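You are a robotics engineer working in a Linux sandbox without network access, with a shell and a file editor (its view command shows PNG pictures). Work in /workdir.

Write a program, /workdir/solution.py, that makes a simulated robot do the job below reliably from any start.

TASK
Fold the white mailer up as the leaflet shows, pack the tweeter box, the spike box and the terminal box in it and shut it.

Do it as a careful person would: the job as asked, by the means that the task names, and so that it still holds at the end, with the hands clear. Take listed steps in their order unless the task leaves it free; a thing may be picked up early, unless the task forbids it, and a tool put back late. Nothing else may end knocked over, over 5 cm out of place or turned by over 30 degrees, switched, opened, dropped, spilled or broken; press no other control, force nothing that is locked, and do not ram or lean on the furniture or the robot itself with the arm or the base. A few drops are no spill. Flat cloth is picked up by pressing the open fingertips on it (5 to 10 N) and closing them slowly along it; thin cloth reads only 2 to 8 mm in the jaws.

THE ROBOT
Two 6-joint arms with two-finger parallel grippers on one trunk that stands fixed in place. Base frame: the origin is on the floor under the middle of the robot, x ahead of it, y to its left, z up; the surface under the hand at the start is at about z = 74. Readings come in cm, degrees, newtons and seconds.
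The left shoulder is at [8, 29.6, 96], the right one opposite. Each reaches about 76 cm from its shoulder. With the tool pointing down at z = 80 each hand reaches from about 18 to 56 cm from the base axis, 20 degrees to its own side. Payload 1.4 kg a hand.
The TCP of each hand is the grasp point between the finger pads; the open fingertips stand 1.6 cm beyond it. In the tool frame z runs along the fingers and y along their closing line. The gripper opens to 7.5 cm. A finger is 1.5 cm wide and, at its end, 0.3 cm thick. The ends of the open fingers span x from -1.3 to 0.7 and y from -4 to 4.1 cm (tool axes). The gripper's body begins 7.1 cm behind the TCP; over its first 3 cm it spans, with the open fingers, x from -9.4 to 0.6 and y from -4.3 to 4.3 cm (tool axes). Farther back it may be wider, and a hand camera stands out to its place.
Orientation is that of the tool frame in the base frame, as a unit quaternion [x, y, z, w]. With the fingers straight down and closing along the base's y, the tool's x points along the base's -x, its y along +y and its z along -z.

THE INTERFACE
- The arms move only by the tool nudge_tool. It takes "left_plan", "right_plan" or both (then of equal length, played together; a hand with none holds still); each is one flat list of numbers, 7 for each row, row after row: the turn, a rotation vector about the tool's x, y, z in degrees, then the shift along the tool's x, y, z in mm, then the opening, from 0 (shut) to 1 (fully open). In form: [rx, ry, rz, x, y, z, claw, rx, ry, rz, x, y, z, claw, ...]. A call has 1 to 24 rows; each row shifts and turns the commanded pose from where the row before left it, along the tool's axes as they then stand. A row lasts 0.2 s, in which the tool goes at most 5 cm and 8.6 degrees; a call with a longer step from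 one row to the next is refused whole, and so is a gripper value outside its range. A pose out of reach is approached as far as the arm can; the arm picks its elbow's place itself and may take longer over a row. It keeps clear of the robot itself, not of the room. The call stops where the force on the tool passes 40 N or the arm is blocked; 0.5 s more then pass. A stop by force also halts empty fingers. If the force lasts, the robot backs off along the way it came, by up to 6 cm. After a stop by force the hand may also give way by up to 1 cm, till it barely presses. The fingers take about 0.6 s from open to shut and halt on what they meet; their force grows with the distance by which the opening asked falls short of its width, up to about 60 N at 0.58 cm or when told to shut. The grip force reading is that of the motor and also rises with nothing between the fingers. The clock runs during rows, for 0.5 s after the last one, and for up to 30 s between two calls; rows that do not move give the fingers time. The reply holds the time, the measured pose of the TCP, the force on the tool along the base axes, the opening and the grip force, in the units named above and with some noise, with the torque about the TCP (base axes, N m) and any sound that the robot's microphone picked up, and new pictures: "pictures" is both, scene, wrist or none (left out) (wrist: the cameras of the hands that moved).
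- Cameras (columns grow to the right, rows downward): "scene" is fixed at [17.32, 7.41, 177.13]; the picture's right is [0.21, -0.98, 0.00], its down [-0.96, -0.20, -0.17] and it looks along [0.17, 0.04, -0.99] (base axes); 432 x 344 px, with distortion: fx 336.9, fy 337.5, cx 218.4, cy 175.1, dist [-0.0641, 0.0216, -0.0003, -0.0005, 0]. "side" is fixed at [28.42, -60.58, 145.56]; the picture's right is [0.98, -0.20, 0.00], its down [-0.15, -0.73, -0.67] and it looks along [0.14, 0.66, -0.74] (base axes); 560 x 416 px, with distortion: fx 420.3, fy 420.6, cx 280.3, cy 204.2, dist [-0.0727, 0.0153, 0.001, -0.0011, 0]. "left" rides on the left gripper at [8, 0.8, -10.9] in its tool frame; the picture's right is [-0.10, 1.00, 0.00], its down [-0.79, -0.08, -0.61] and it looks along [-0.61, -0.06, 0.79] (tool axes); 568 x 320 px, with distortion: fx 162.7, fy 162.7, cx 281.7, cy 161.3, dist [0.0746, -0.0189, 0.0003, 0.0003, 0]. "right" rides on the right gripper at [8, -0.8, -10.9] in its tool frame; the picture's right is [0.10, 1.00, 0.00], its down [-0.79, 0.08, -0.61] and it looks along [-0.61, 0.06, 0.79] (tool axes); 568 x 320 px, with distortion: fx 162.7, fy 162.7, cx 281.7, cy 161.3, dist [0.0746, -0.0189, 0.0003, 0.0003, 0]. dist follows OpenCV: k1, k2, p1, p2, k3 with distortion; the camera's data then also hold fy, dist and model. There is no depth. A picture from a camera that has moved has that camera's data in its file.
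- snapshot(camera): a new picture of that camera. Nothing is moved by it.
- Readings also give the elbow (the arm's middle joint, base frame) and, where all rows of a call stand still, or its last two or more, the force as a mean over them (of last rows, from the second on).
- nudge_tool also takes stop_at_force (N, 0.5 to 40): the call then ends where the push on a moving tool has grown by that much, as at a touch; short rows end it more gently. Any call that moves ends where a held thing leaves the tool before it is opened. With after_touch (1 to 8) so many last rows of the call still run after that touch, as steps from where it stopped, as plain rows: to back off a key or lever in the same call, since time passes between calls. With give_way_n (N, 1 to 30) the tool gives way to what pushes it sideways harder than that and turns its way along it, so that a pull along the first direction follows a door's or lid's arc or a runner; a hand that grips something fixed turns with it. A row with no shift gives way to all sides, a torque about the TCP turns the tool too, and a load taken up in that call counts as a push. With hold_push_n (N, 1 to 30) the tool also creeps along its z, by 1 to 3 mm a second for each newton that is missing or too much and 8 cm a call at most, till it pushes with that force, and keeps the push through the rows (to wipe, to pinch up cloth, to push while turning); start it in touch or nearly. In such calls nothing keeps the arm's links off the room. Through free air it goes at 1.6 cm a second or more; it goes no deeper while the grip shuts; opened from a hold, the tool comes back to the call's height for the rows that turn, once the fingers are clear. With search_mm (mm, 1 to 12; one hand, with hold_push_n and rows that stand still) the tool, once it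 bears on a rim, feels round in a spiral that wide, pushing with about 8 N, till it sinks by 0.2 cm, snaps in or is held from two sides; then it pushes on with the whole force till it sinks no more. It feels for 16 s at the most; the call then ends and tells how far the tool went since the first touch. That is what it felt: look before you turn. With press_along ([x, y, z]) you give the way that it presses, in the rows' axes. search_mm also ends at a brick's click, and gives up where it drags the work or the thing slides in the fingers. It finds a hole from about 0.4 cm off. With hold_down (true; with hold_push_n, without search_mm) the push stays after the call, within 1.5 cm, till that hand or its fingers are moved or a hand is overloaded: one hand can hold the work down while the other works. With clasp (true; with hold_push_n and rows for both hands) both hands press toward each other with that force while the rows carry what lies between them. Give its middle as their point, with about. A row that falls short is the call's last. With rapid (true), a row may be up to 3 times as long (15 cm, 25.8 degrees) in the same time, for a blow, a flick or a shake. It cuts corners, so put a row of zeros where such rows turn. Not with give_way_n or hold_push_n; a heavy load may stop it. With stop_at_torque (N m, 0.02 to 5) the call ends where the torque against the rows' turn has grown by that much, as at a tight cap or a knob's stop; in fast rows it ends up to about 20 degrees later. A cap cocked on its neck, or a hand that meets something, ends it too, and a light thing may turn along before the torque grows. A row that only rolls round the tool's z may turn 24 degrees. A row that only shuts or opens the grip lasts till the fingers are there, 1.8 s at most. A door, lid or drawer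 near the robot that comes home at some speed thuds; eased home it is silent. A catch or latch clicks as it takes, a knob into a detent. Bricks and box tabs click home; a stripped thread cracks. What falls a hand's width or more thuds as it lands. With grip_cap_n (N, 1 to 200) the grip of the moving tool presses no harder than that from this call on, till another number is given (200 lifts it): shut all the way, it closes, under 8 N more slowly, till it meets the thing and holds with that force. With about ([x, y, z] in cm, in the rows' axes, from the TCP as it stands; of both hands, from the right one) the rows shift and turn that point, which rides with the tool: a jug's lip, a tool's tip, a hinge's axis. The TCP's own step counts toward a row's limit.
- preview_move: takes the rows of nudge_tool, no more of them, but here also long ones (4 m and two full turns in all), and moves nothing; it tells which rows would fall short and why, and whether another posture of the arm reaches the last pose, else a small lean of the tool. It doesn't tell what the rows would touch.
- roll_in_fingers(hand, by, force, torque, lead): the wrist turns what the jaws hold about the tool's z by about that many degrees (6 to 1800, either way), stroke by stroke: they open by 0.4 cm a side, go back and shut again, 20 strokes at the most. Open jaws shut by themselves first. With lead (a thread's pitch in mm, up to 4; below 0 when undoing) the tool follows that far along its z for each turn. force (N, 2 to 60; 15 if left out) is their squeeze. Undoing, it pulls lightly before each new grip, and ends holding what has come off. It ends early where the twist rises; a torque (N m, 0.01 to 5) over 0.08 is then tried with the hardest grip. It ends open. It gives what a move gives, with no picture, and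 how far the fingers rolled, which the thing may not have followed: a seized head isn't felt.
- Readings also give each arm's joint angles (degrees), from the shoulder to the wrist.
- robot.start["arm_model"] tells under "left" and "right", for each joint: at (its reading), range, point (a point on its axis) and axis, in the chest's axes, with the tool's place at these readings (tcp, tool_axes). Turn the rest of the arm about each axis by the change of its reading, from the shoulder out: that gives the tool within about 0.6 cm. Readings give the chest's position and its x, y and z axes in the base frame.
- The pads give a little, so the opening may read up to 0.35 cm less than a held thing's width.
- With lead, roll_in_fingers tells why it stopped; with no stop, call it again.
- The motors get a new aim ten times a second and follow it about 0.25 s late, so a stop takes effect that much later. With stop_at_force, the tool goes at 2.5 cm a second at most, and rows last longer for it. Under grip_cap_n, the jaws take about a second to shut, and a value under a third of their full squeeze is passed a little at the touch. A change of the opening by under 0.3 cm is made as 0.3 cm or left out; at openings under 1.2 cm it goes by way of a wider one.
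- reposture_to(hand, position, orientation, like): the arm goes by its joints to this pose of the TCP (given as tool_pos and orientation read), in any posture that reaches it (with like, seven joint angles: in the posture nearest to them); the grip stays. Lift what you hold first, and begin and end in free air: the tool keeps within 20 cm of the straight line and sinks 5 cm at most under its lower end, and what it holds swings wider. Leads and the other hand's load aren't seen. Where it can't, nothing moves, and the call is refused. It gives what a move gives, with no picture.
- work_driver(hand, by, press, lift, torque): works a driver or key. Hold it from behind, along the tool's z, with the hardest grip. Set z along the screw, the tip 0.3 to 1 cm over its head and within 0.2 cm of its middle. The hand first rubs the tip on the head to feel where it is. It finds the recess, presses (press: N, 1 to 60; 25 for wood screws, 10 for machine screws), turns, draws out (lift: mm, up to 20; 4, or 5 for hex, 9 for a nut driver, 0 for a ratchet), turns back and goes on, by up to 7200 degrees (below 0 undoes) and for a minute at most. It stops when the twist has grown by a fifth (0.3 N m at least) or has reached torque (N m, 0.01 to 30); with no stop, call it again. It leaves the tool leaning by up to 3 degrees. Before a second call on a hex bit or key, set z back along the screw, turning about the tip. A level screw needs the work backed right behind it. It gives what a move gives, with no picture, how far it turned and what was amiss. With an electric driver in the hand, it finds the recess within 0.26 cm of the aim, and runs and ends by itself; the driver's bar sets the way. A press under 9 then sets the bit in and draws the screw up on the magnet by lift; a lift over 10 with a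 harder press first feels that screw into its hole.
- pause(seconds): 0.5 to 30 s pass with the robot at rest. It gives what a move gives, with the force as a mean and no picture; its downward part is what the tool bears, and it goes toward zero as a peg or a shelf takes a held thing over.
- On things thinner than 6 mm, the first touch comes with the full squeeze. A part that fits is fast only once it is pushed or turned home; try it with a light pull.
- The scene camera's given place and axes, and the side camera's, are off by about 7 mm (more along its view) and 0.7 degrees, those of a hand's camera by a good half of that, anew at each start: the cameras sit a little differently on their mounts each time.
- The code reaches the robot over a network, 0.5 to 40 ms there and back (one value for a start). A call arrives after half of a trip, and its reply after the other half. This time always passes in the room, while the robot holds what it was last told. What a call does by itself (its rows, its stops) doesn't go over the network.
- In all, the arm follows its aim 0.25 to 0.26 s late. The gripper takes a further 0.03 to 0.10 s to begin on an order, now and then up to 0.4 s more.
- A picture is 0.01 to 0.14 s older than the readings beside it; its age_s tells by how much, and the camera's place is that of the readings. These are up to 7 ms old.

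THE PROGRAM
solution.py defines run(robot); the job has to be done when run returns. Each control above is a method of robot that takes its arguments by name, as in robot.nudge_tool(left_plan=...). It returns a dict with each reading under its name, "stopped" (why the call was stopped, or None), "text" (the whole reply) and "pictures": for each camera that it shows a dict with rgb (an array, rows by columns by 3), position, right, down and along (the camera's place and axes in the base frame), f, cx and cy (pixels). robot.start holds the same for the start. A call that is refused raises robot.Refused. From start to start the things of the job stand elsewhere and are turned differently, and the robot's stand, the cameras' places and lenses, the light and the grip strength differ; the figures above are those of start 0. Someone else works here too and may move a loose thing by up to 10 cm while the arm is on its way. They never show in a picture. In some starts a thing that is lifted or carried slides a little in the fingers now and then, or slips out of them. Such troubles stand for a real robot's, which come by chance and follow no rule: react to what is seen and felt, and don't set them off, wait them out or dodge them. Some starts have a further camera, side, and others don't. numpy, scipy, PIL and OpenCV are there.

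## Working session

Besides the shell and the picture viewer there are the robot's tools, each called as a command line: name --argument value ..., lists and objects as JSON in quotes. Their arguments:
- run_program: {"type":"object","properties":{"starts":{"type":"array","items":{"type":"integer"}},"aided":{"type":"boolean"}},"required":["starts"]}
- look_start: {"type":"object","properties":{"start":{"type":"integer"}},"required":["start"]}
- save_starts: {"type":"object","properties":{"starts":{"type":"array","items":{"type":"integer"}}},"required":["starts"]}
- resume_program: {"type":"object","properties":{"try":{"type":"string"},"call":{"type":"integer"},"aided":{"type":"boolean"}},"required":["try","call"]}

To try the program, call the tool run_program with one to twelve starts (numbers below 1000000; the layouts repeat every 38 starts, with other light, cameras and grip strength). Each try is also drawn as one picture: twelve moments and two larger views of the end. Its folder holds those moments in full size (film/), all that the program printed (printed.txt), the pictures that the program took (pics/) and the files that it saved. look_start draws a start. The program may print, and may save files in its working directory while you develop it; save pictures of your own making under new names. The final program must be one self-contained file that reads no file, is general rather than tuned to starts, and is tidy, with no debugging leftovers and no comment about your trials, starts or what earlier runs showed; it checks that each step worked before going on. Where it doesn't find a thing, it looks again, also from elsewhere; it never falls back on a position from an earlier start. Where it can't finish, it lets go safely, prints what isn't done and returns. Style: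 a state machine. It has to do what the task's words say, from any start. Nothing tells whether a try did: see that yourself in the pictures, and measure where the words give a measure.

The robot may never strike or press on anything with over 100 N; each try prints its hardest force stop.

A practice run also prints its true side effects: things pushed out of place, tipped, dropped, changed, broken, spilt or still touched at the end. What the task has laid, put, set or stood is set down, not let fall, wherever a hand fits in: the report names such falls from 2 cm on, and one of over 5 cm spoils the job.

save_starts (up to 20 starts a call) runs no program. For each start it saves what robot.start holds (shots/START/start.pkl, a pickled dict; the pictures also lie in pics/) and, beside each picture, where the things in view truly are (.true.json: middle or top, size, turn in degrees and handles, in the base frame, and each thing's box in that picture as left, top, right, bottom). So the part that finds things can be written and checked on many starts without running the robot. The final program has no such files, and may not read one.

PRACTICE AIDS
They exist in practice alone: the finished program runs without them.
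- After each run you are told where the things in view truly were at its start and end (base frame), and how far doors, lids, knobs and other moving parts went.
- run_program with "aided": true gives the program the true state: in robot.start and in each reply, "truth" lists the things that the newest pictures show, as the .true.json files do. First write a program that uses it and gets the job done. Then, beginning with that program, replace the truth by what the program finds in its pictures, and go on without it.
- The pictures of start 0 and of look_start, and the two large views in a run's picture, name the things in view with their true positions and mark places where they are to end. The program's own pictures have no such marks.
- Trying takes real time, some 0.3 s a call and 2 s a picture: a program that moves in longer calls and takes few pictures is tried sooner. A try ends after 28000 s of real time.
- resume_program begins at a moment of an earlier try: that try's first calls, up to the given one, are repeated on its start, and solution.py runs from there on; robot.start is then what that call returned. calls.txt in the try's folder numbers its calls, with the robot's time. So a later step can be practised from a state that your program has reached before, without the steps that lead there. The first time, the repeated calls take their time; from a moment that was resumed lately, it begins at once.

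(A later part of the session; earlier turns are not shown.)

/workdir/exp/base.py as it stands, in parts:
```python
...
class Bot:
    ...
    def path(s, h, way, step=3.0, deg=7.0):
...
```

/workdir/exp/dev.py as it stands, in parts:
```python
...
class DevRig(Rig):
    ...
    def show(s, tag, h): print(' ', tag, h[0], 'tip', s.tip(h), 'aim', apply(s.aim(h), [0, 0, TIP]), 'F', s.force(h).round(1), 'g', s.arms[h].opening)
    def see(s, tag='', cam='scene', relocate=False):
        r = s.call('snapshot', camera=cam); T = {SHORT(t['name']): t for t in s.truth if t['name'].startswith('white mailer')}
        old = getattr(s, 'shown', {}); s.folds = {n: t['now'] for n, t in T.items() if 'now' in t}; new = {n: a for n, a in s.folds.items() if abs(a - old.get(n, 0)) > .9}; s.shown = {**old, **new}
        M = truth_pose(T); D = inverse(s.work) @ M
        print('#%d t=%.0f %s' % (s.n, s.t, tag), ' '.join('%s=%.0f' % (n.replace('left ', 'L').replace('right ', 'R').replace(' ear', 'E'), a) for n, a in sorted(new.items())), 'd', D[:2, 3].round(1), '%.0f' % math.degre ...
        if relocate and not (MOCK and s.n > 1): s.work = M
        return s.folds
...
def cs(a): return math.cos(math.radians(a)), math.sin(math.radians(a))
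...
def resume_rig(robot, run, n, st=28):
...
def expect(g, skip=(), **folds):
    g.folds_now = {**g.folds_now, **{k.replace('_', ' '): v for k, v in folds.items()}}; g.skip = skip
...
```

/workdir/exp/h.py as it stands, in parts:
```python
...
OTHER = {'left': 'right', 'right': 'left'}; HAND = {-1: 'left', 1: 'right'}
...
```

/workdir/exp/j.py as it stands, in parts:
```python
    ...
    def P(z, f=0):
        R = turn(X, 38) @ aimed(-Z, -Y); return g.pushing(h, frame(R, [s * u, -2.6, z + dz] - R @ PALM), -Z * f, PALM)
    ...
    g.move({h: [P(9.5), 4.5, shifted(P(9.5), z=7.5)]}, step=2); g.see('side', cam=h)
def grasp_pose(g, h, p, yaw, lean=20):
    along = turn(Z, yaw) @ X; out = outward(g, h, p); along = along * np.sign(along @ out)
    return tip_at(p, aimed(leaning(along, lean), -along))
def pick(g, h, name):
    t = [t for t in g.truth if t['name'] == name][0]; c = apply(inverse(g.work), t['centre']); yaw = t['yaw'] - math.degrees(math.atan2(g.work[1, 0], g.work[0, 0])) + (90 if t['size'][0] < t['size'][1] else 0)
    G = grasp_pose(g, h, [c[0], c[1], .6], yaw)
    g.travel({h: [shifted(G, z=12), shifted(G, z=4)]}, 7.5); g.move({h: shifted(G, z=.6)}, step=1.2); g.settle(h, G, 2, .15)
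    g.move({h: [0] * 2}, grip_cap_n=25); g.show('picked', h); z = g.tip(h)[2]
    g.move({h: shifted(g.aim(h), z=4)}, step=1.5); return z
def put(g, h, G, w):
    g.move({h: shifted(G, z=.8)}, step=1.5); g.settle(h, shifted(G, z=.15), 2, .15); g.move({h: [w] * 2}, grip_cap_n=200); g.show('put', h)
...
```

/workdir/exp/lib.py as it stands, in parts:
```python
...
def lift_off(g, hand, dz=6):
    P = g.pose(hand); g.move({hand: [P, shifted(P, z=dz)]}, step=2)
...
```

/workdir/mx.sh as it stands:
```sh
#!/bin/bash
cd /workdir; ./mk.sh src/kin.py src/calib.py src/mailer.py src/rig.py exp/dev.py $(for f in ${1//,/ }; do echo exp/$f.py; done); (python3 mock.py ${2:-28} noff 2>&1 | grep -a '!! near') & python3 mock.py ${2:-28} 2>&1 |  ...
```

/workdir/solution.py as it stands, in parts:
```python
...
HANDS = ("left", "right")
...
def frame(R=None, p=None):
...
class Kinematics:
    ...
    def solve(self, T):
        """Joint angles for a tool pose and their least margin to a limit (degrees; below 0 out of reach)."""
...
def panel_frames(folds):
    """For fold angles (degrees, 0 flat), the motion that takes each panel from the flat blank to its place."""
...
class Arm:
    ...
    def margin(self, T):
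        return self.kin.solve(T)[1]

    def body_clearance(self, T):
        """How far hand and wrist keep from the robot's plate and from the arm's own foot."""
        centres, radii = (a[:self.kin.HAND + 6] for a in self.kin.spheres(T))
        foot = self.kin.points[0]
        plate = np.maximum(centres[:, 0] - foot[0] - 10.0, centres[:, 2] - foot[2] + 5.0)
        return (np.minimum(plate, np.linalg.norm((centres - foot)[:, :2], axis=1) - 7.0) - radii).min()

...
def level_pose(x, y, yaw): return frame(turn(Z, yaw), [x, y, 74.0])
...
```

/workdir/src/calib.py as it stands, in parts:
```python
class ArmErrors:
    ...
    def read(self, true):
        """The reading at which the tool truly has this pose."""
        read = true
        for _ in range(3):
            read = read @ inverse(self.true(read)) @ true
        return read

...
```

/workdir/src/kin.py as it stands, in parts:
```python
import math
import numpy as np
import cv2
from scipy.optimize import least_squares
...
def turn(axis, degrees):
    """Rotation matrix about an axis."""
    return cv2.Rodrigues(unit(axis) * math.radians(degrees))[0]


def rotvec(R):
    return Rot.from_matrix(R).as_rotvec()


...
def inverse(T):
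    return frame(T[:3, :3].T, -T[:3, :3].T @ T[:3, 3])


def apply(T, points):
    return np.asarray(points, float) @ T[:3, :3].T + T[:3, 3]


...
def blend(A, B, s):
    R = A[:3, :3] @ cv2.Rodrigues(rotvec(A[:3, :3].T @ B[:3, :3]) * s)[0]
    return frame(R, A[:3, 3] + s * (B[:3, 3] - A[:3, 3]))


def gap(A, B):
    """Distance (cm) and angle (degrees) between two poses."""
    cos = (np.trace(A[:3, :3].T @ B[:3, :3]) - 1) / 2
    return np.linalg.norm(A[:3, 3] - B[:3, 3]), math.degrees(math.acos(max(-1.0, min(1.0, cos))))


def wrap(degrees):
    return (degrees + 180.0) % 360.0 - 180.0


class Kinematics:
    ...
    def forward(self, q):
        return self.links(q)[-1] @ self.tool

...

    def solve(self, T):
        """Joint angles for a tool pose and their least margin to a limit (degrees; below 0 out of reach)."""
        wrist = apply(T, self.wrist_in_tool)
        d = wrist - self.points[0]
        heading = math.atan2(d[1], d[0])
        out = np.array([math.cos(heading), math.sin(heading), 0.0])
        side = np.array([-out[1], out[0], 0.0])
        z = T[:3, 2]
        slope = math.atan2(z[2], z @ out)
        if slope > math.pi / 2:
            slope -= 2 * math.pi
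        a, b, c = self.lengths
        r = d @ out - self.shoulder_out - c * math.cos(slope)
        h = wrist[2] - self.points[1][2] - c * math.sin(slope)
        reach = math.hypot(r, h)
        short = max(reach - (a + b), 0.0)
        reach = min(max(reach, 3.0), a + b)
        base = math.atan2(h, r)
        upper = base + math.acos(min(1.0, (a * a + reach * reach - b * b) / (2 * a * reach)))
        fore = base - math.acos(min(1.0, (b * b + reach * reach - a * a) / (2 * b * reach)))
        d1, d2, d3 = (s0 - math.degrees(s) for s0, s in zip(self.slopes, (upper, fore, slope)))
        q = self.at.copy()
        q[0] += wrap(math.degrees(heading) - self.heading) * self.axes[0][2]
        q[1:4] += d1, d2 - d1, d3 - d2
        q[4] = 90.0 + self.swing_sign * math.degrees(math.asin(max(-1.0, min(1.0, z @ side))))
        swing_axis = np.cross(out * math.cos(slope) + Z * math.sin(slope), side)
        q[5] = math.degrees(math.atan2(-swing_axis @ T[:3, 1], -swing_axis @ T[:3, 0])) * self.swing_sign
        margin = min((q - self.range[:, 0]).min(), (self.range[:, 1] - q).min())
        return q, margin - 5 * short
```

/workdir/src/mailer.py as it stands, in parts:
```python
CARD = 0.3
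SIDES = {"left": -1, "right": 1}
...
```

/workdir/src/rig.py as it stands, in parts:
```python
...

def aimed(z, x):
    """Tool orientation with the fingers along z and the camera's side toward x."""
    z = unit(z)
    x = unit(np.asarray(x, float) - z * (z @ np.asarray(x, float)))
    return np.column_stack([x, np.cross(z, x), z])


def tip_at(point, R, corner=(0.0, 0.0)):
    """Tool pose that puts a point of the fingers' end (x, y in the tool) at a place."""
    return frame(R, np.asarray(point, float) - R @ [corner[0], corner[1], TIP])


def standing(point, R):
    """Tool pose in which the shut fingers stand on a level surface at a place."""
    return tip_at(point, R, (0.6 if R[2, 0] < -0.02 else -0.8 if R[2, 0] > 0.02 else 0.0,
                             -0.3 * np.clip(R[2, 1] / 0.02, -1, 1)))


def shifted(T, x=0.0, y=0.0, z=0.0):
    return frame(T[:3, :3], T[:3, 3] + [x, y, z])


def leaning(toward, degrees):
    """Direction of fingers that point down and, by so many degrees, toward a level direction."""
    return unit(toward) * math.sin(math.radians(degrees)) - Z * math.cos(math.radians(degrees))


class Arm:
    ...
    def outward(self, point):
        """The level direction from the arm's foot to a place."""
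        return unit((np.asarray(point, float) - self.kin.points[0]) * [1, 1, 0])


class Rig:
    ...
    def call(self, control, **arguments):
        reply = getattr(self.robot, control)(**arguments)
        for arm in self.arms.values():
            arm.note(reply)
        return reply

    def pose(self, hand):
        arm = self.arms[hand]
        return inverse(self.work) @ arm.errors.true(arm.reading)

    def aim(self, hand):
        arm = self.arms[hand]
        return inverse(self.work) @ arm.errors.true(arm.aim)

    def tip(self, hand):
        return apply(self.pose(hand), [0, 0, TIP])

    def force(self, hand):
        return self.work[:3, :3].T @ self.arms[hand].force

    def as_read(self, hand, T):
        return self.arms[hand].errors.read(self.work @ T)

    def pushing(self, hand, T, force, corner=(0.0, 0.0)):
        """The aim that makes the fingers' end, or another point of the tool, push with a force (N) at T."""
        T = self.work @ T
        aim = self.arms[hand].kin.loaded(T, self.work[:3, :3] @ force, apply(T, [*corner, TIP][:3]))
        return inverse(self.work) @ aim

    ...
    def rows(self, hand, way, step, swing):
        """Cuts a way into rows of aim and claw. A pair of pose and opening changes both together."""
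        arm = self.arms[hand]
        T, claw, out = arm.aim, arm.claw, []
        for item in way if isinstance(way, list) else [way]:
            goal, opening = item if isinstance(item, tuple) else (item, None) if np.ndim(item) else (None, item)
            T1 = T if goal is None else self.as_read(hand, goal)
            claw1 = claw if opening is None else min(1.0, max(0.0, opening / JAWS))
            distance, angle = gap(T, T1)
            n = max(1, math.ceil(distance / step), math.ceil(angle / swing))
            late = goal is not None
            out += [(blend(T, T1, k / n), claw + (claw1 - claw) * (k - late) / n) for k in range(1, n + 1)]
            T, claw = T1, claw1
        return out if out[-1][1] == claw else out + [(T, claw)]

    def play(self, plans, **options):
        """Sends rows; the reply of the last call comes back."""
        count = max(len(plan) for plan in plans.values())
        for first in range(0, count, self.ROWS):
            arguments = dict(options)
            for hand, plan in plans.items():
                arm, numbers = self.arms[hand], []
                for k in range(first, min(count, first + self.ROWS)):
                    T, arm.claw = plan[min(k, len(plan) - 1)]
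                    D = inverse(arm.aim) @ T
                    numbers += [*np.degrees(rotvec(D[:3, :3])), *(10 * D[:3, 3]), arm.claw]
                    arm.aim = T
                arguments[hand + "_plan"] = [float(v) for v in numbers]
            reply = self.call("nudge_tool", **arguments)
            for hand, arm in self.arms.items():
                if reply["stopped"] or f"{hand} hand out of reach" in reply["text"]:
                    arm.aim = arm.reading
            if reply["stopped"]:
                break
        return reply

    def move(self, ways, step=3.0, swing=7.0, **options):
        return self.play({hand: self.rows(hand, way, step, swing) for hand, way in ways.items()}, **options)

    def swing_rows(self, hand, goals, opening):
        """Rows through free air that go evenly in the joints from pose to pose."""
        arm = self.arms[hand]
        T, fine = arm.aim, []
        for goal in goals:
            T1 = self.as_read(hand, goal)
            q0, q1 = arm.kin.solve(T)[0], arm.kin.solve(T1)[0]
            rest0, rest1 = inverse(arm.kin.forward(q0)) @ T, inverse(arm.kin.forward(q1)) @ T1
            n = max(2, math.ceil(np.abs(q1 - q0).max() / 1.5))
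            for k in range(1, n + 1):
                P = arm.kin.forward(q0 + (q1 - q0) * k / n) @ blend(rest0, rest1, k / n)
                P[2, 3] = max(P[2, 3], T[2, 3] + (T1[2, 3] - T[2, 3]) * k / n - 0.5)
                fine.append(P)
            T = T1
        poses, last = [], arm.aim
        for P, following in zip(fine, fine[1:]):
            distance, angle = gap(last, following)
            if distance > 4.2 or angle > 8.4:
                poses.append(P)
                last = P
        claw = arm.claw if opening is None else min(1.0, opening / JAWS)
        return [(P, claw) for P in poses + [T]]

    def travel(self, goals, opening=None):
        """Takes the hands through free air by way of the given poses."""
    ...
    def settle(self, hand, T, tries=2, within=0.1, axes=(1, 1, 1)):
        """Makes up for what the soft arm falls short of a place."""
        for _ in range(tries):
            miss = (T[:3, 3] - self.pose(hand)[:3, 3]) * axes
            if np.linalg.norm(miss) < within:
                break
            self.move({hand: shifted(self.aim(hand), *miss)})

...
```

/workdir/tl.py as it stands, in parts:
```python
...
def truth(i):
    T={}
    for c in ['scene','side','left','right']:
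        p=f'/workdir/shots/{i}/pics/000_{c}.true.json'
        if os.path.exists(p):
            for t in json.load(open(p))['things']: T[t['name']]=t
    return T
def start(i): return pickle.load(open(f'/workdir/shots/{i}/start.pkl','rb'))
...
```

```bash
cd /workdir; python3 - <<'E'
s=open('src/rig.py').read()
a=s.index('    def play('); b=s.index('    def move(')
s=s[:a]+'''    def send(self, plans, options):
        """One call with as many of the rows as fit in; gives the reply and how many of them are done."""
        numbers, owners = {hand: [] for hand in plans}, []
        for k, goals in enumerate(zip(*plans.values())):
            starts = [self.arms[hand].aim for hand in plans]
            gaps = [gap(A, T) for A, (T, _) in zip(starts, goals)]
            n = max(max(1, math.ceil(distance / 4.9), math.ceil(angle / 8.5)) for distance, angle in gaps)
            if owners and len(owners) + n > self.ROWS:
                break
            owners += [k] * n
            for hand, A, (T, claw) in zip(plans, starts, goals):
                arm = self.arms[hand]
                for i in range(1, n + 1):
                    D = inverse(arm.aim) @ blend(A, T, i / n)
                    numbers[hand] += [float(v) for v in (*np.degrees(rotvec(D[:3, :3])), *(10 * D[:3, 3]), claw)]
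                    arm.aim, arm.claw = blend(A, T, i / n), claw
        reply = self.call("nudge_tool", **{hand + "_plan": plan for hand, plan in numbers.items()}, **options)
        if not reply["stopped"]:
            return reply, owners[-1] + 1
        for arm in self.arms.values():
            arm.aim = arm.reading
        row = re.search(r"stopped in row (\\d+)", reply["text"])
        return reply, owners[int(row.group(1)) - 1 if row else -1]

    def play(self, plans, carrying=False, **options):
        """Plays rows. Card that slides out from between the fingers ends a call; the rest is then taken up again."""
        count = max(len(plan) for plan in plans.values())
        plans = {hand: plan + plan[-1:] * (count - len(plan)) for hand, plan in plans.items()}
        resting = {hand: (arm.aim, arm.claw) for hand, arm in self.arms.items() if hand not in plans}
        slips = 0
        while count:
            reply, done = self.send(plans, options)
            count -= done
            plans = {hand: plan[done:] for hand, plan in plans.items()}
            if reply["stopped"]:
                slips += 1
                if carrying or slips > 4 or "held thing left" not in reply["stopped"]:
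                    break
                plans.update({hand: [row] * count for hand, row in resting.items()})
        return reply

'''+s[b:]
open('src/rig.py','w').write(s)
s=open('src/kin.py').read().replace('import math\n','import math\nimport re\n'); open('src/kin.py','w').write(s)
E
cat > exp/k.py <<'E'
def pack(g, h, name, x, tilt, width):
    s = SIDES[h]
    z = pick(g, h, name); R = turn(Y, -tilt) @ aimed(leaning(Y, 20), -Y)
    G = tip_at([x, .4, z + CARD + abs(cs(tilt)[1]) * width / 2], R); P = g.pose(h)
    O = tip_at([s * 17, -1, 11], aimed(leaning(Y, 20), -Y))
    g.travel({h: [O, shifted(G, z=9.5, y=-.5)]}); g.see('over', cam=h)
    g.move({h: shifted(G, z=3)}, step=2); g.settle(h, shifted(G, z=2.5), 1, .15)
    put(g, h, G, width + .8)
    A = g.aim(h); g.move({h: [shifted(A, *-A[:3, 2] * 2), shifted(A, x=-np.sign(tilt) * 1.5, y=-1, z=10)]}, step=2); g.see('packed', cam=h)
    for t in g.truth:
        if t['name'].endswith(' box'): print('   ', t['name'], apply(inverse(g.work), t['centre']), t['yaw'], t.get('tilt'))
E
cat > exp/k1.py <<'E'
def run(robot):
    g = resume_rig(robot, '069', 229)
    expect(g, ('base',), front=90, back=90, lid=-19, **{f'{s}_{k}': 90 for s in SIDES for k in ('front_ear', 'back_ear', 'outer', 'top', 'inner')})
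    lift_off(g, 'left', 11)
    g.travel({'left': standing([-24, -3, 14], aimed(-Z, -Y)), 'right': standing([24, -3, 14], aimed(-Z, -Y))}); g.see('start', relocate=True)
    pack(g, 'right', 'spike box', -5.35, -18, 4)
    g.travel({'right': standing([24, -3, 14], aimed(-Z, -Y))}); g.see()
    pack(g, 'right', 'terminal box', 5.15, 18, 4.5)
    g.travel({'right': standing([24, -3, 14], aimed(-Z, -Y))}); g.see()
    pack(g, 'left', 'tweeter box', -.2, 0, 5.6)
    g.travel({'left': standing([-24, -3, 14], aimed(-Z, -Y))}); g.see()
E
./mx.sh lib,h,i,j,k,k1
```

```text
  !! arms gap -0.2 call 230
  !! margin right (np.float64(-6.439070905732322), 9) [  4.31  71.39  13.78  90.14  70.37 -71.97]
  File "/workdir/mock.py", line 25, in <module>
    os.makedirs('/workdir/tmp/mock',exist_ok=True); os.chdir('/workdir/tmp/mock'); m=Mock(int(sys.argv[1])); S.run(m); print('mock done',m.calls,'calls',m.r['time_s'])
  File "/workdir/solution.py", line 886, in run
  File "/workdir/solution.py", line 872, in pack
  File "/workdir/solution.py", line 861, in pick
  File "/workdir/solution.py", line 483, in travel
  File "/workdir/solution.py", line 626, in _scan_play
  File "/workdir/solution.py", line 524, in play
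    if m[0] < 0: print('  !! margin', h, m, s.arms[h].kin.solve(p[m[1]][0])[0]); assert m[0] > -3
AssertionError
```

```bash
cd /workdir; cat tl.py; cat > tmp/bx.py <<'E'
import sys; sys.path.insert(0,'/workdir'); sys.argv[0]='mock'
import tl, numpy as np, math
import solution as S
from solution import *
for i in range(38):
    st=tl.start(i); T=tl.truth(i); chest=frame(None,[0,0,96]); A={h:Arm(h,st,chest) for h in HANDS}
    m=T['white mailer']; s='%2d M(%3.0f,%3.0f,%4.0f)'%(i,*m['centre'][:2],m['yaw'])
    for n in ('tweeter box','spike box','terminal box'):
        if n not in T: s+=' | %-28s'%'--'; continue
        t=T[n]; c=np.array(t['centre']); yaw=t['yaw']+(90 if t['size'][0]<t['size'][1] else 0); best=[]
        for h in HANDS:
            r=np.linalg.norm((c-A[h].kin.points[0])[:2]); 
            if r>72: continue
            ok=None
            for lean in (20,30,10,40,50):
                for k in range(0,360,90 if n[1]=='w' else 180):
                    al=turn(Z,yaw+k)@X; G=tip_at([c[0],c[1],74.6],aimed(leaning(al,lean),-al))
                    if min(A[h].margin(G),A[h].margin(shifted(G,z=5)))>4 and A[h].body_clearance(G)>.5: ok=ok or lean
            best.append('%s%2.0f:%s'%(h[0],r,ok or '--'))
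        s+=' | %3.0f,%3.0f %-20s'%(*c[:2],' '.join(best))
    print(s)
E
python3 tmp/bx.py
```

```text
import json,os,pickle,numpy as np,cv2
def truth(i):
    T={}
    for c in ['scene','side','left','right']:
        p=f'/workdir/shots/{i}/pics/000_{c}.true.json'
        if os.path.exists(p):
            for t in json.load(open(p))['things']: T[t['name']]=t
    return T
def start(i): return pickle.load(open(f'/workdir/shots/{i}/start.pkl','rb'))
from scipy.spatial.transform import Rotation as Rot
LOC={'front wall':(0,-5.9),'back wall':(0,5.9),'lid':(0,13.22),'tuck flap':(0,24.66)}
CEN={'front wall':(0,-9.52),'back wall':(0,9.57),'lid':(0,18.96),'tuck flap':(0,27.99)}
for s,n in((-1,'left'),(1,'right')):
    LOC.update({n+' front ear':(s*9.99,-9.63),n+' back ear':(s*9.99,9.63),n+' outer wall':(s*10.33,0),n+' wall top':(s*17.63,0),n+' inner wall':(s*18.31,0),n+' lid wing':(s*9.22,18.78)})
    CEN.update({n+' front ear':(s*12.64,-9.42),n+' back ear':(s*12.64,9.42),n+' outer wall':(s*14.0,0),n+' wall top':(s*17.985,0),n+' inner wall':(s*21.91,0),n+' lid wing':(s*11.94,18.93)})
def flatpose(T):
    A=[(0,0)];B=[T['white mailer']['centre'][:2]]
    for n in LOC:
        t=T.get('white mailer '+n)
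        if t: A+=[LOC[n],CEN[n]];B+=[t['pivot'][:2],t['centre'][:2]]
    A=np.array(A);B=np.array(B);a=A-A.mean(0);b=B-B.mean(0)
    th=np.arctan2((a[:,0]*b[:,1]-a[:,1]*b[:,0]).sum(),(a*b).sum())
    R=np.array([[np.cos(th),-np.sin(th)],[np.sin(th),np.cos(th)]])
    return np.r_[B.mean(0)-R@A.mean(0),th]
def proj(p,P):
    R=np.array([p['right'],p['down'],p['along']]); X=(P-np.array(p['position']))@R.T
    x=X[...,0]/X[...,2]; y=X[...,1]/X[...,2]; k1,k2,p1,p2,k3=p['dist']; r2=x*x+y*y; f=1+k1*r2+k2*r2*r2+k3*r2**3
    return np.stack([p['f']*(x*f+2*p1*x*y+p2*(r2+2*x*x))+p['cx'],p['fy']*(y*f+p1*(r2+2*y*y)+2*p2*x*y)+p['cy']],-1)
 0 M( 27, 13, -57) |  38, 43 l34:20               |  22,-27 l60:-- r17:--        |  49, -9 l58:30 r48:20       
 1 M( 36, -2, -86) |  47, 43 l43:20               |  58,-23 r52:20               |  33,-36 l71:50 r27:20       
 2 M( 30, -2, -64) |  20, 25 l15:-- r57:50        |  49,-33 r43:20               |  29,-31 l65:40 r23:20       
 3 M( 39, 15,-106) |  28, 42 l25:20               |  37,-21 l59:30 r32:20        |  55,-14 l65:40 r51:20       
 4 M( 30, 17, -65) |  23, 47 l24:20               |  35,-18 l57:20 r31:20        |  23,-18 l51:-- r21:20       
 5 M( 39,  8,-120) |  53, 38 l47:20               |  28,-18 l53:10 r25:10        |  48,-29 r42:20              
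 6 M( 48,  3,-144) |  55, 42 l51:20               |  27,-28 l61:-- r21:--        |  49,-36 r44:20              
 7 M( 31,  6,-103) |  30, 35 l25:20 r70:--        |  30,-35 l69:-- r24:20        |  44,-20 l63:30 r39:20       
 8 M( 31, 13,-109) |  47, 32 l41:20               |  30,-28 l62:-- r24:10        |  40,-11 l54:20 r39:20       
 9 M( 36,  3, -39) |  31, 29 l25:20 r64:40        |  21,-17 l49:40 r20:--        |  36,-22 l60:-- r31:20       
10 M( 31, 12, -53) |  31, 41 l27:20               |  46,-29 l71:-- r40:20        |  30,-16 l51:10 r28:10       
11 M( 28, 11, -55) |  40, 40 l36:20               |  31,-30 l65:40 r25:20        |  53,-21 l69:-- r48:20       
12 M( 44, -9, -97) |  40, 30 l34:20 r69:50        |  54,-44 r50:20               |  41,-47 r39:20              
13 M( 37,-13, -25) |  26, 20 l23:20 r53:20        |  39,-39 r35:20               |  53,-38 r48:20              
14 M( 42,  2, -70) |  34, 32 l28:20 r68:50        |  46,-31 r40:20               |  65,-27 r59:30              
15 M( 33, 17,-148) |  22, 40 l18:-- r71:--        |  30,-25 l60:-- r24:10        |  23,-13 l46:20 r24:20       
16 M( 39,-10,  19) |  28, 28 l22:20 r62:30        |  24,-36 l69:-- r19:10        |  36,-34 l71:-- r31:20       
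17 M( 33,  2, -78) |  45, 38 l40:20               |  46,-16 l61:30 r42:20        |  49,-29 r43:20              
18 M( 26,-10, -88) |  38, 36 l32:20               |  47,-28 l71:-- r41:20        |  41,-36 r35:20              
19 M( 38,-13, -70) |  30, 23 l25:20 r59:30        |  37,-37 r32:20               |  39,-48 r37:20              
20 M( 43,  4, -96) |  39, 44 l36:20               |  55,-19 l69:-- r50:20        |  65,-34 r59:30              
21 M( 27, 14,-122) |  34, 54 l37:20               |  24,-19 l52:-- r21:--        |  52,-22 l70:-- r47:20       
22 M( 33, -0, -83) |  29, 45 l28:20               |  30,-32 l67:-- r24:20        |  48,-27 l71:50 r42:20       
23 M( 51, 17,  42) |  42, 53 l43:20               |  51,-19 l66:-- r46:20        |  63, -6 l67:-- r62:50       
24 M( 29, 11, -94) |  24, 39 l20:20 r72:--        |  40,-29 l69:-- r34:20        |  53,-22 l71:-- r48:20       
25 M( 29, -4,-102) |  32, 35 l27:20 r70:50        |  30,-37 l71:50 r25:20        |  57,-39 r52:20              
26 M( 27, 10, -94) |  25, 43 l23:20               |  33,-31 l66:50 r27:20        |  36,-17 l56:20 r33:20       
27 M( 30,  6, -99) |  42, 37 l37:20               |  31,-33 l68:50 r25:20        |  40,-21 l61:50 r35:20       
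28 M( 36,  2, -90) |  50, 35 l44:20               |  59,-24 r53:20               |  42,-30 l70:-- r36:20       
29 M( 36, 11, -60) |  51, 41 l46:20               |  42,-21 l62:-- r37:20        |  29,-29 l63:50 r23:20       
30 M( 41, -1, -81) |  61, 22 l55:20               |  72,-34 r66:--               |  61,-31 r55:20              
31 M( 28,  4,-106) |  29, 37 l24:20 r71:--        |  45,-23 l65:-- r39:20        |  60,-20 r55:20              
32 M( 39,  1,-132) |  50, 32 l44:20               |  38,-29 l67:-- r32:20        |  24,-42 r22:20              
33 M( 40,  7,-111) |  28, 41 l24:20               |  36,-23 l61:30 r31:20        |  45,-22 l64:50 r40:20       
34 M( 45, -4,-113) |  42, 24 l37:20 r65:40        |  57,-36 r52:20               |  46,-34 r40:20              
35 M( 30,  2, -98) |  36, 40 l32:20               |  21,-27 l59:-- r16:--        |  33,-39 r29:20              
36 M( 33,  1,-125) |  40, 32 l35:20 r71:--        |  24,-31 l64:-- r18:--        |  59,-39 r54:20              
37 M( 35,  8, -59) |  50, 45 l47:20               |  43,-30 l70:50 r37:20        |  58,-12 l67:-- r56:20       
```

```bash
cd /workdir; python3 - <<'E'
s=open('exp/j.py').read()
s=s.replace('''    along = turn(Z, yaw) @ X; out = outward(g, h, p); along = along * np.sign(along @ out)
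    return tip_at(p, aimed(leaning(along, lean), -along))''','''    C = [tip_at(p, aimed(leaning(a, lean), -a)) for a in (turn(Z, yaw) @ X, turn(Z, yaw) @ -X)]
    return max(C, key=lambda G: min(g.arms[h].margin(g.as_read(h, shifted(G, z=z))) for z in (0, 5)))''').replace("g.travel({h: [shifted(G, z=12), shifted(G, z=4)]}, 7.5)","g.travel({h: shifted(G, z=4.5)}, 7.5)")
open('exp/j.py','w').write(s)
E
./mx.sh lib,h,i,j,k,k1
```

```text
  !! arms gap -0.2 call 230
mock done 41 calls 57.49999999999999
  !! near call 238 r finger-right wing -0.1 row 6
  !! near call 242 r plate-lid 0.5 row 1
  !! near call 243 r plate-lid 0.3 row 0
  !! near call 244 r plate-lid 0.3 row 0; r finger-left inner 0.5 row 0
  !! near call 258 r plate-lid 0.6 row 1
  !! near call 259 r plate-lid 0.4 row 0
  !! near call 260 r plate-lid 0.4 row 0; r finger-right inner 0.5 row 0
```

```bash
cd /workdir; sed -i 's/def grasp_pose(g, h, p, yaw, lean=20)/def grasp_pose(g, h, p, yaw, lean=24)/' exp/j.py; sed -i 's/leaning(Y, 20)/leaning(Y, 24)/g; s/g.travel({h: \[O, /g.travel({h: [shifted(O, x=s * 7, z=-5), O, /' exp/k.py; ./mx.sh lib,h,i,j,k,k1
```

```text
  !! arms gap -0.2 call 230
mock done 41 calls 58.099999999999994
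  !! near call 244 r finger-left inner 0.5 row 0
  !! near call 260 r finger-right inner 0.5 row 0
```

resume_program --try "069_start28" --call 229 --aided true

```text
start 28: the program ran to its end; ended at 418 s after 56 calls; force stops 0; side effects: none; picture: runs/070_start28/film.png
truly, at the start (base frame, cm): white mailer middle [35.5, 1.8, 74.1], turned -90.0 degrees; tweeter box middle [50.2, 34.7, 74.9], turned 11.0 degrees; white mailer inside top [35.9, 1.8, 74.3], turned -90.0 degrees; spike box middle [58.6, -23.6, 74.8], turned 80.0 degrees; terminal box middle [41.7, -29.9, 74.8], turned 43.0 degrees; white mailer left outer wall middle [35.4, 15.8, 74.1], turned to -0.0 degrees (shut 90.0, open 0.0); white mailer left front ear middle [26.0, 14.4, 74.1], turned to -0.0 degrees (shut 90.0, open 0.0); white mailer left wall top middle [35.4, 19.8, 74.1], turned to 0.0 degrees (shut 90.0, open 0.0); red lead middle [36.4, -63.0, 74.3]; white mailer front wall middle [25.9, 1.8, 74.1], turned to -0.0 degrees (shut 90.0, open 0.0); white mailer left back ear middle [44.8, 14.5, 74.1], turned to 0.0 degrees (shut 90.0, open 0.0); white mailer left inner wall middle [35.4, 23.7, 74.1], turned to 0.0 degrees (shut 90.0, open 0.0); white mailer back wall middle [45.0, 1.8, 74.1], turned to -0.0 degrees (shut 90.0, open 0.0); red plug middle [48.8, -60.6, 74.7], turned -90.0 degrees; red plug middle [48.8, -65.4, 74.7], turned -90.0 degrees; white mailer right front ear middle [26.1, -10.9, 74.1], turned to -0.0 degrees (shut 90.0, open 0.0)
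truly, at the end (base frame, cm): white mailer middle [37.5, -0.5, 74.1], turned -90.0 degrees; tweeter box middle [57.5, 35.6, 74.9], turned 12.0 degrees; white mailer inside top [37.9, -0.5, 74.3], turned -90.0 degrees; spike box middle [38.2, 5.4, 75.1], turned -8.0 degrees; terminal box middle [38.1, -6.8, 75.1], turned 3.0 degrees; white mailer left lid wing middle [45.4, 11.4, 86.8], turned to 0.1 degrees (shut 90.0, open 0.0); white mailer left wall top middle [37.5, 9.5, 81.5], turned to 89.6 degrees (shut 90.0, open 0.0); white mailer right lid wing middle [45.4, -12.4, 86.8], turned to 0.0 degrees (shut 90.0, open 0.0); white mailer right wall top middle [37.5, -10.5, 81.5], turned to 83.6 degrees (shut 90.0, open 0.0); white mailer left outer wall middle [37.5, 9.8, 77.8], turned to 89.6 degrees (shut 90.0, open 0.0); white mailer left inner wall middle [37.5, 9.1, 77.9], turned to 89.8 degrees (shut 90.0, open 0.0); white mailer right outer wall middle [37.5, -10.9, 77.8], turned to 89.7 degrees (shut 90.0, open 0.0); white mailer left back ear middle [40.8, 9.5, 77.7], turned to 89.5 degrees (shut 90.0, open 0.0); white mailer right inner wall middle [37.5, -10.1, 77.9], turned to 95.8 degrees (shut 90.0, open 0.0); white mailer lid middle [45.4, -0.5, 86.9], turned to -19.2 degrees (shut 90.0, open 0.0); white mailer front wall middle [31.7, -0.5, 77.8], turned to 90.8 degrees (shut 90.0, open 0.0)
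truly, parts that move: white mailer left outer wall turns from 90 (shut) to 0 (open) degrees: -0 at the start, -0 to 89.6 on the way, 89.6 at the end; white mailer left front ear turns from 90 (shut) to 0 (open) degrees: -0 at the start, -0 to -0 on the way, -0 at the end; white mailer left wall top turns from 90 (shut) to 0 (open) degrees: 0 at the start, 0 to 89.7 on the way, 89.6 at the end; white mailer front wall turns from 90 (shut) to 0 (open) degrees: -0 at the start, -0 to 91 on the way, 90.8 at the end; white mailer left back ear turns from 90 (shut) to 0 (open) degrees: 0 at the start, 0 to 89.5 on the way, 89.5 at the end; white mailer left inner wall turns from 90 (shut) to 0 (open) degrees: 0 at the start, 0 to 89.8 on the way, 89.8 at the end; white mailer back wall turns from 90 (shut) to 0 (open) degrees: -0 at the start, -0 to 89.4 on the way, 89.4 at the end; white mailer right front ear turns from 90 (shut) to 0 (open) degrees: -0 at the start, -0 to 90.3 on the way, 89.5 at the end
#232 t=352 start Linner=90 Louter=90 Ltop=90 lid=-19 RbackE=90 RfrontE=90 Rinner=96 Router=90 Rtop=84 d [0.1 0.3] 2 
  picked r tip [22.9  20.89  0.51] aim [23.01 20.89 -0.13] F [-0.7 -3.7  1.5] g 3.97
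#239 t=365 over back=89 front=91 tuck=-1 d [0. 0.] 0 
  put r tip [-5.47  0.51  1.61] aim [-5.93  0.09  0.4 ] F [ 0.9 -0.4  0. ] g 4.77
#247 t=372 packed  d [0.1 0.1] 0 
    tweeter box [-35.4  12.8   0.9] 11.0 0
    spike box [-5.1  1.   1.1] 0.0 0
    terminal box [41.6 10.9  0.8] -1.0 0
#249 t=374   d [0.1 0.1] 0 
  picked r tip [41.6  10.87  0.53] aim [41.69 10.21 -1.38] F [ 0.5 -0.9  0.5] g 4.46
#257 t=386 over  d [0.1 0.1] 0 
  put r tip [5.5  0.43 1.71] aim [ 5.18 -0.26 -0.04] F [ 0.3 -0.3 -0.3] g 5.26
#265 t=393 packed  d [0.1 0.1] 0 
    tweeter box [-35.4  12.8   0.9] 11.0 0
    spike box [-5.1  1.   1.1] 0.0 0
    terminal box [5.6 0.5 1.1] 0.0 0
#267 t=395   d [0.1 0.1] 0 
  picked l tip [-35.55  12.67   0.36] aim [-35.85  12.5    0.73] F [ 0.1 -0.9  1.3] g 0.0
#275 t=408 over  d [0.1 0.1] 0 
  put l tip [0.19 0.61 0.59] aim [-0.49  0.27 -0.6 ] F [0.8 0.2 0.9] g 6.38
#283 t=416 packed  d [-0.2  0.1] 0 
    tweeter box [-36.3  20.1   0.9] 12.0 0
    spike box [-6.1  0.8  1.1] -8.0 0
    terminal box [6.1 0.7 1.1] 3.0 0
#285 t=418   d [-0.2  0.1] 0
```

```bash
cd /workdir; cat > tmp/rch.py <<'E'
import sys; sys.path.insert(0,'/workdir'); sys.argv[0]='mock'
import tl, numpy as np, math
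from solution import *
st=tl.start(28); chest=frame(None,[0,0,96]); A={h:Arm(h,st,chest) for h in HANDS}
print(A['right'].kin.range.T, A['right'].kin.lengths, A['right'].kin.wrist_in_tool)
h='right'; s=1
for cx in (37,42):
  W=level_pose(cx,0,-90)
  for lid,phi in ((-19,0),(-10,0),(0,0),(-19,40),(-19,80),(-19,110),(0,40),(0,80),(0,110),(20,40),(20,80),(20,110)):
    row=''
    for lean in (0,20,35,50,65,80):
        best=[]
        for cam in (1,-1):
            F=panel_frames(dict(back=90,lid=lid,tuck=phi))['tuck']
            R=aimed(-Y*cs(lean)[0]-s*X*cs(lean)[1], -cam*s*X+cam*Y*.01 if lean<80 else cam*Y)
            T=W@F@tip_at([s*3,26,.15],R); q,m=A[h].kin.solve(T); best.append(m)
        row+='  %2d: %4.0f %4.0f'%(lean,*best)
    print(cx,'lid %3d tuck %3d'%(lid,phi),row)
E
python3 tmp/rch.py
```

```text
[[-148.  -88.    2.  -88.    2. -118.]
 [ 173.  118.  175.   88.  178.  118.]] [26.401357912984718, 25.223754605102627, 7.396847005489307] [ -4.4   -0.   -16.64]
37 lid -19 tuck   0    0:  -54  -70  20:  -24  -45  35:    4  -23  50:    7    9  65:    0   22  80:  -33   11
37 lid -10 tuck   0    0:  -28  -46  20:    5  -18  35:    7   11  50:    6   30  65:   -1   25  80:  -29   13
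37 lid   0 tuck   0    0:   -3  -18  20:    2   16  35:    5   32  50:    5   43  65:   -1   29  80:  -24   16
37 lid -19 tuck  40    0:   -4   24  20:    4   46  35:    7   59  50:    8   51  65:    5   34  80:  -10   18
37 lid -19 tuck  80    0:    3   44  20:   13   45  35:   16   37  50:   18   33  65:   17   34  80:   12   24
37 lid -19 tuck 110    0:   -6    6  20:   -9   -3  35:   -7   -8  50:   -2   -9  65:    5   -6  80:   14   -0
37 lid   0 tuck  40    0:   -7   53  20:    4   60  35:    8   50  50:   10   42  65:    9   39  80:   -1   23
37 lid   0 tuck  80    0:   15   29  20:   13   22  35:   10   13  50:   10    8  65:   12    5  80:   15    5
37 lid   0 tuck 110    0:  -52  -42  20:  -47  -41  35:  -40  -42  50:  -30  -40  65:  -18  -32  80:   -2  -19
37 lid  20 tuck  40    0:   -7   38  20:    7   35  35:   13   26  50:   15   20  65:   15   18  80:   10   17
37 lid  20 tuck  80    0:  -44  -31  20:  -42  -32  35:  -38  -36  50:  -28  -37  65:  -17  -32  80:   -4  -21
37 lid  20 tuck 110    0:  -78  -66  20:  -72  -64  35:  -66  -64  50:  -56  -61  65:  -41  -54  80:  -19  -38
42 lid -19 tuck   0    0:  -73  -90  20:  -46  -66  35:  -24  -45  50:    7  -21  65:    3   18  80:  -28   10
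42 lid -10 tuck   0    0:  -46  -64  20:  -18  -37  35:    9  -16  50:    8   15  65:    2   25  80:  -25   12
42 lid   0 tuck   0    0:  -11  -34  20:    5   -0  35:    7   22  50:    7   39  65:    2   28  80:  -21   14
42 lid -19 tuck  40    0:   -1   15  20:    6   40  35:    9   54  50:   10   49  65:    7   32  80:   -7   17
42 lid -19 tuck  80    0:    7   48  20:   15   48  35:   18   44  50:   19   42  65:   18   41  80:   13   22
42 lid -19 tuck 110    0:    0   11  20:   -1    3  35:    1   -0  50:    6   -1  65:   14    2  80:   18    8
42 lid   0 tuck  40    0:   -3   53  20:    7   58  35:   11   54  50:   12   51  65:   11   39  80:    1   21
42 lid   0 tuck  80    0:   18   35  20:   18   24  35:   16   18  50:   17   14  65:   20   12  80:   19   13
42 lid   0 tuck 110    0:  -41  -32  20:  -36  -32  35:  -30  -33  50:  -21  -30  65:   -9  -23  80:    6  -10
42 lid  20 tuck  40    0:   -0   42  20:   11   42  35:   15   33  50:   17   29  65:   16   29  80:   11   24
42 lid  20 tuck  80    0:  -33  -22  20:  -31  -25  35:  -26  -27  50:  -18  -27  65:   -8  -22  80:    4  -12
42 lid  20 tuck 110    0:  -67  -56  20:  -62  -55  35:  -55  -55  50:  -46  -52  65:  -32  -44  80:  -12  -28
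```

```bash
cd /workdir; cat > exp/l.py <<'E'
def lid_frames(lid, tuck=0): return panel_frames(dict(back=90, lid=lid, tuck=tuck))
def side_on(s, lean=70): return aimed(-Y * cs(lean)[0] - s * X * cs(lean)[1], s * X - Y)
def tuck_grip(s, lid, tuck=0, back=0):
    R = side_on(s, 65); return lid_frames(lid, tuck)['tuck'] @ tip_at([s * 4, 26.2, CARD / 2] - R[:, 2] * back, R)
def down_lid(lid): return -lid_frames(lid)['lid'][:3, 1]
def grip_tuck(g, s, lid, come=True):
    h = HAND[s]; G = tuck_grip(s, lid)
    g.travel({h: tuck_grip(s, lid, back=8)}, 5); g.move({h: G}, step=2); g.settle(h, G, 2, .2)
    miss = g.aim(h)[:3, 3] - g.pose(h)[:3, 3]
    g.move({h: [0, 0, 0, shifted(g.pushing(h, G, down_lid(lid) * 6), *miss)]}, step=1, grip_cap_n=200); g.show('tuck', h); return miss
def leave_tuck(g, s, lid, tuck=0):
    h = HAND[s]; P = g.pose(h); g.move({h: [P, 4.5, 4.5, shifted(P, *-P[:3, 2] * 8)]}, step=2)
def wing(g, s, lid, top=174, debug=True):
    h = HAND[s]; F = lid_frames(lid)['lid']; R = side_on(s)
    def K(a, outer=None, push=2):
        r = np.interp(a, [30, 110, 160], [4.3, 3.9, 3.7]); ahead = np.array([-s * cs(a)[1], 0, cs(a)[0]])
        p = np.array([s * (9.22 + r * cs(a)[0]), 19.8, .15 + r * cs(a)[1]]) - ahead * .2
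        w = max(0, p[2] - (np.interp(a, [110, 155], [-1.7, 0]) if outer is None else outer))
        T = F @ tip_at(p - Z * w / 2, R)
        return g.pushing(h, T, F[:3, :3] @ ahead * push * np.interp(a, [120, 150], [1, 0])), w
    S = shifted(K(-40, push=0)[0], *F[:3, :3] @ [0, 0, -1])
    g.travel({h: shifted(S, x=s * 6)}, 0); g.move({h: S}, step=2)
    for A in [range(-40, 51, 15), range(65, 126, 15), [138, 150, 162, top, top]] if debug else [list(range(-40, 126, 15)) + [138, 150, 162, top, top]]:
        g.move({h: [K(a) for a in A]}, step=1.2)
        if debug: g.see('%s %s g %s' % (apply(inverse(F), g.tip(h)), g.force(h), g.arms[h].opening), cam=h)
    g.call('pause', seconds=2)
    g.move({h: [K(a, -.5, 0) for a in (160, 140, 120, 100, 80)]}, step=1.2)
    T, w = K(75, -1.5, 0); g.move({h: [(T, w), shifted(T, x=s * 7)]}, step=2); g.see('wing', cam=h)
def crease_tuck(g, s, lid, miss, top=110, to=35):
    h = HAND[s]; K = lambda l, t, f=5: shifted(g.pushing(h, tuck_grip(s, l, t), down_lid(l) * f), *miss)
    g.move({h: [K(lid, t) for t in range(10, top + 1, 10)]}, step=1.5); g.see('tuck %s' % g.force(h), cam=OTHER[h])
    for part in np.linspace(0, 1, 10)[1:].reshape(3, 3):
        g.move({h: [K(lid + (to - lid) * k, top + (62 - top) * k, 4) for k in part]}, step=1.5); g.see('lid %s' % g.force(h), cam=OTHER[h])
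E
cat > exp/l1.py <<'E'
def run(robot):
    g = resume_rig(robot, '070', 285); g.see(relocate=True)
    expect(g, ('base',), front=90, back=90, lid=-19, **{f'{s}_{k}': 90 for s in SIDES for k in ('front_ear', 'back_ear', 'outer', 'top', 'inner')})
    pack(g, 'left', 'tweeter box', 0, 0, 5.6)
    g.travel({'left': standing([-24, -3, 14], aimed(-Z, -Y))}); g.see(relocate=True)
    expect(g, ('tuck',)); grip_tuck(g, 1, -19); g.see(cam='right')
    expect(g, ('tuck', 'left wing')); wing(g, -1, -19)
    expect(g, ('tuck',), left_wing=95); miss = grip_tuck(g, -1, -19); leave_tuck(g, 1, -19); g.see(cam='right')
    expect(g, ('tuck', 'right wing')); wing(g, 1, -19)
    expect(g, ('tuck', 'lid', 'wing')); crease_tuck(g, -1, -19, miss); leave_tuck(g, -1, 35, 62); g.see('free', cam='right'); g.see()
E
./mx.sh lib,h,i,j,k,l,l1
```

```text
  !! margin right (np.float64(-7.426520483663666), 14) [  3.53  53.75  42.37  95.43  22.54 -82.38]
  File "/workdir/mock.py", line 25, in <module>
    os.makedirs('/workdir/tmp/mock',exist_ok=True); os.chdir('/workdir/tmp/mock'); m=Mock(int(sys.argv[1])); S.run(m); print('mock done',m.calls,'calls',m.r['time_s'])
  File "/workdir/solution.py", line 919, in run
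  File "/workdir/solution.py", line 888, in grip_tuck
  File "/workdir/solution.py", line 483, in travel
  File "/workdir/solution.py", line 626, in _scan_play
  File "/workdir/solution.py", line 524, in play
    if m[0] < 0: print('  !! margin', h, m, s.arms[h].kin.solve(p[m[1]][0])[0]); assert m[0] > -3
AssertionError
```

```bash
cd /workdir; python3 - <<'E'
s=open('src/kin.py').read()
s=s.replace('''    def solve(self, T):''','''    def eased(self, T, margin=3.0):
        """The pose turned about its point by as little as keeps the wrist's joints off their limits."""
        place, x = T[:3, 3] + T[:3, 2], T[:3, 0]
        for _ in range(8):
            q = self.solve(T)[0]
            held = np.r_[q[:3], np.clip(q, self.range[:, 0] + margin, self.range[:, 1] - margin)[3:]]
            if np.abs(held - q).max() < 0.3:
                break
            R = (self.forward(held) @ inverse(self.forward(q)) @ T)[:3, :3]
            R = aimed(R[:, 2], x) if held[5] == q[5] else R
            T, x = frame(R, place - R[:, 2]), R[:, 0]
        return T

    def solve(self, T):''')
r=open('src/rig.py').read()
a=r.index('def aimed'); b=r.index('def tip_at')
s=s.replace('def wrap(', r[a:b]+'def wrap('); r=r[:a]+r[b:]
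r=r.replace("            T1 = T if goal is None else self.as_read(hand, goal)","            T1 = T if goal is None else arm.kin.eased(self.as_read(hand, goal))").replace("            T1 = self.as_read(hand, goal)\n","            T1 = arm.kin.eased(self.as_read(hand, goal))\n")
open('src/kin.py','w').write(s); open('src/rig.py','w').write(r)
E
./mx.sh lib,h,i,j,k,l,l1
```

```text
mock done 40 calls 66.6
  !! near call 314 l finger-lid 0.0 row 4
  !! near call 317 l finger-lid -0.1 row 0
  !! near call 331 r finger-lid -0.0 row 4
  !! near call 334 r finger-lid -0.1 row 0
```

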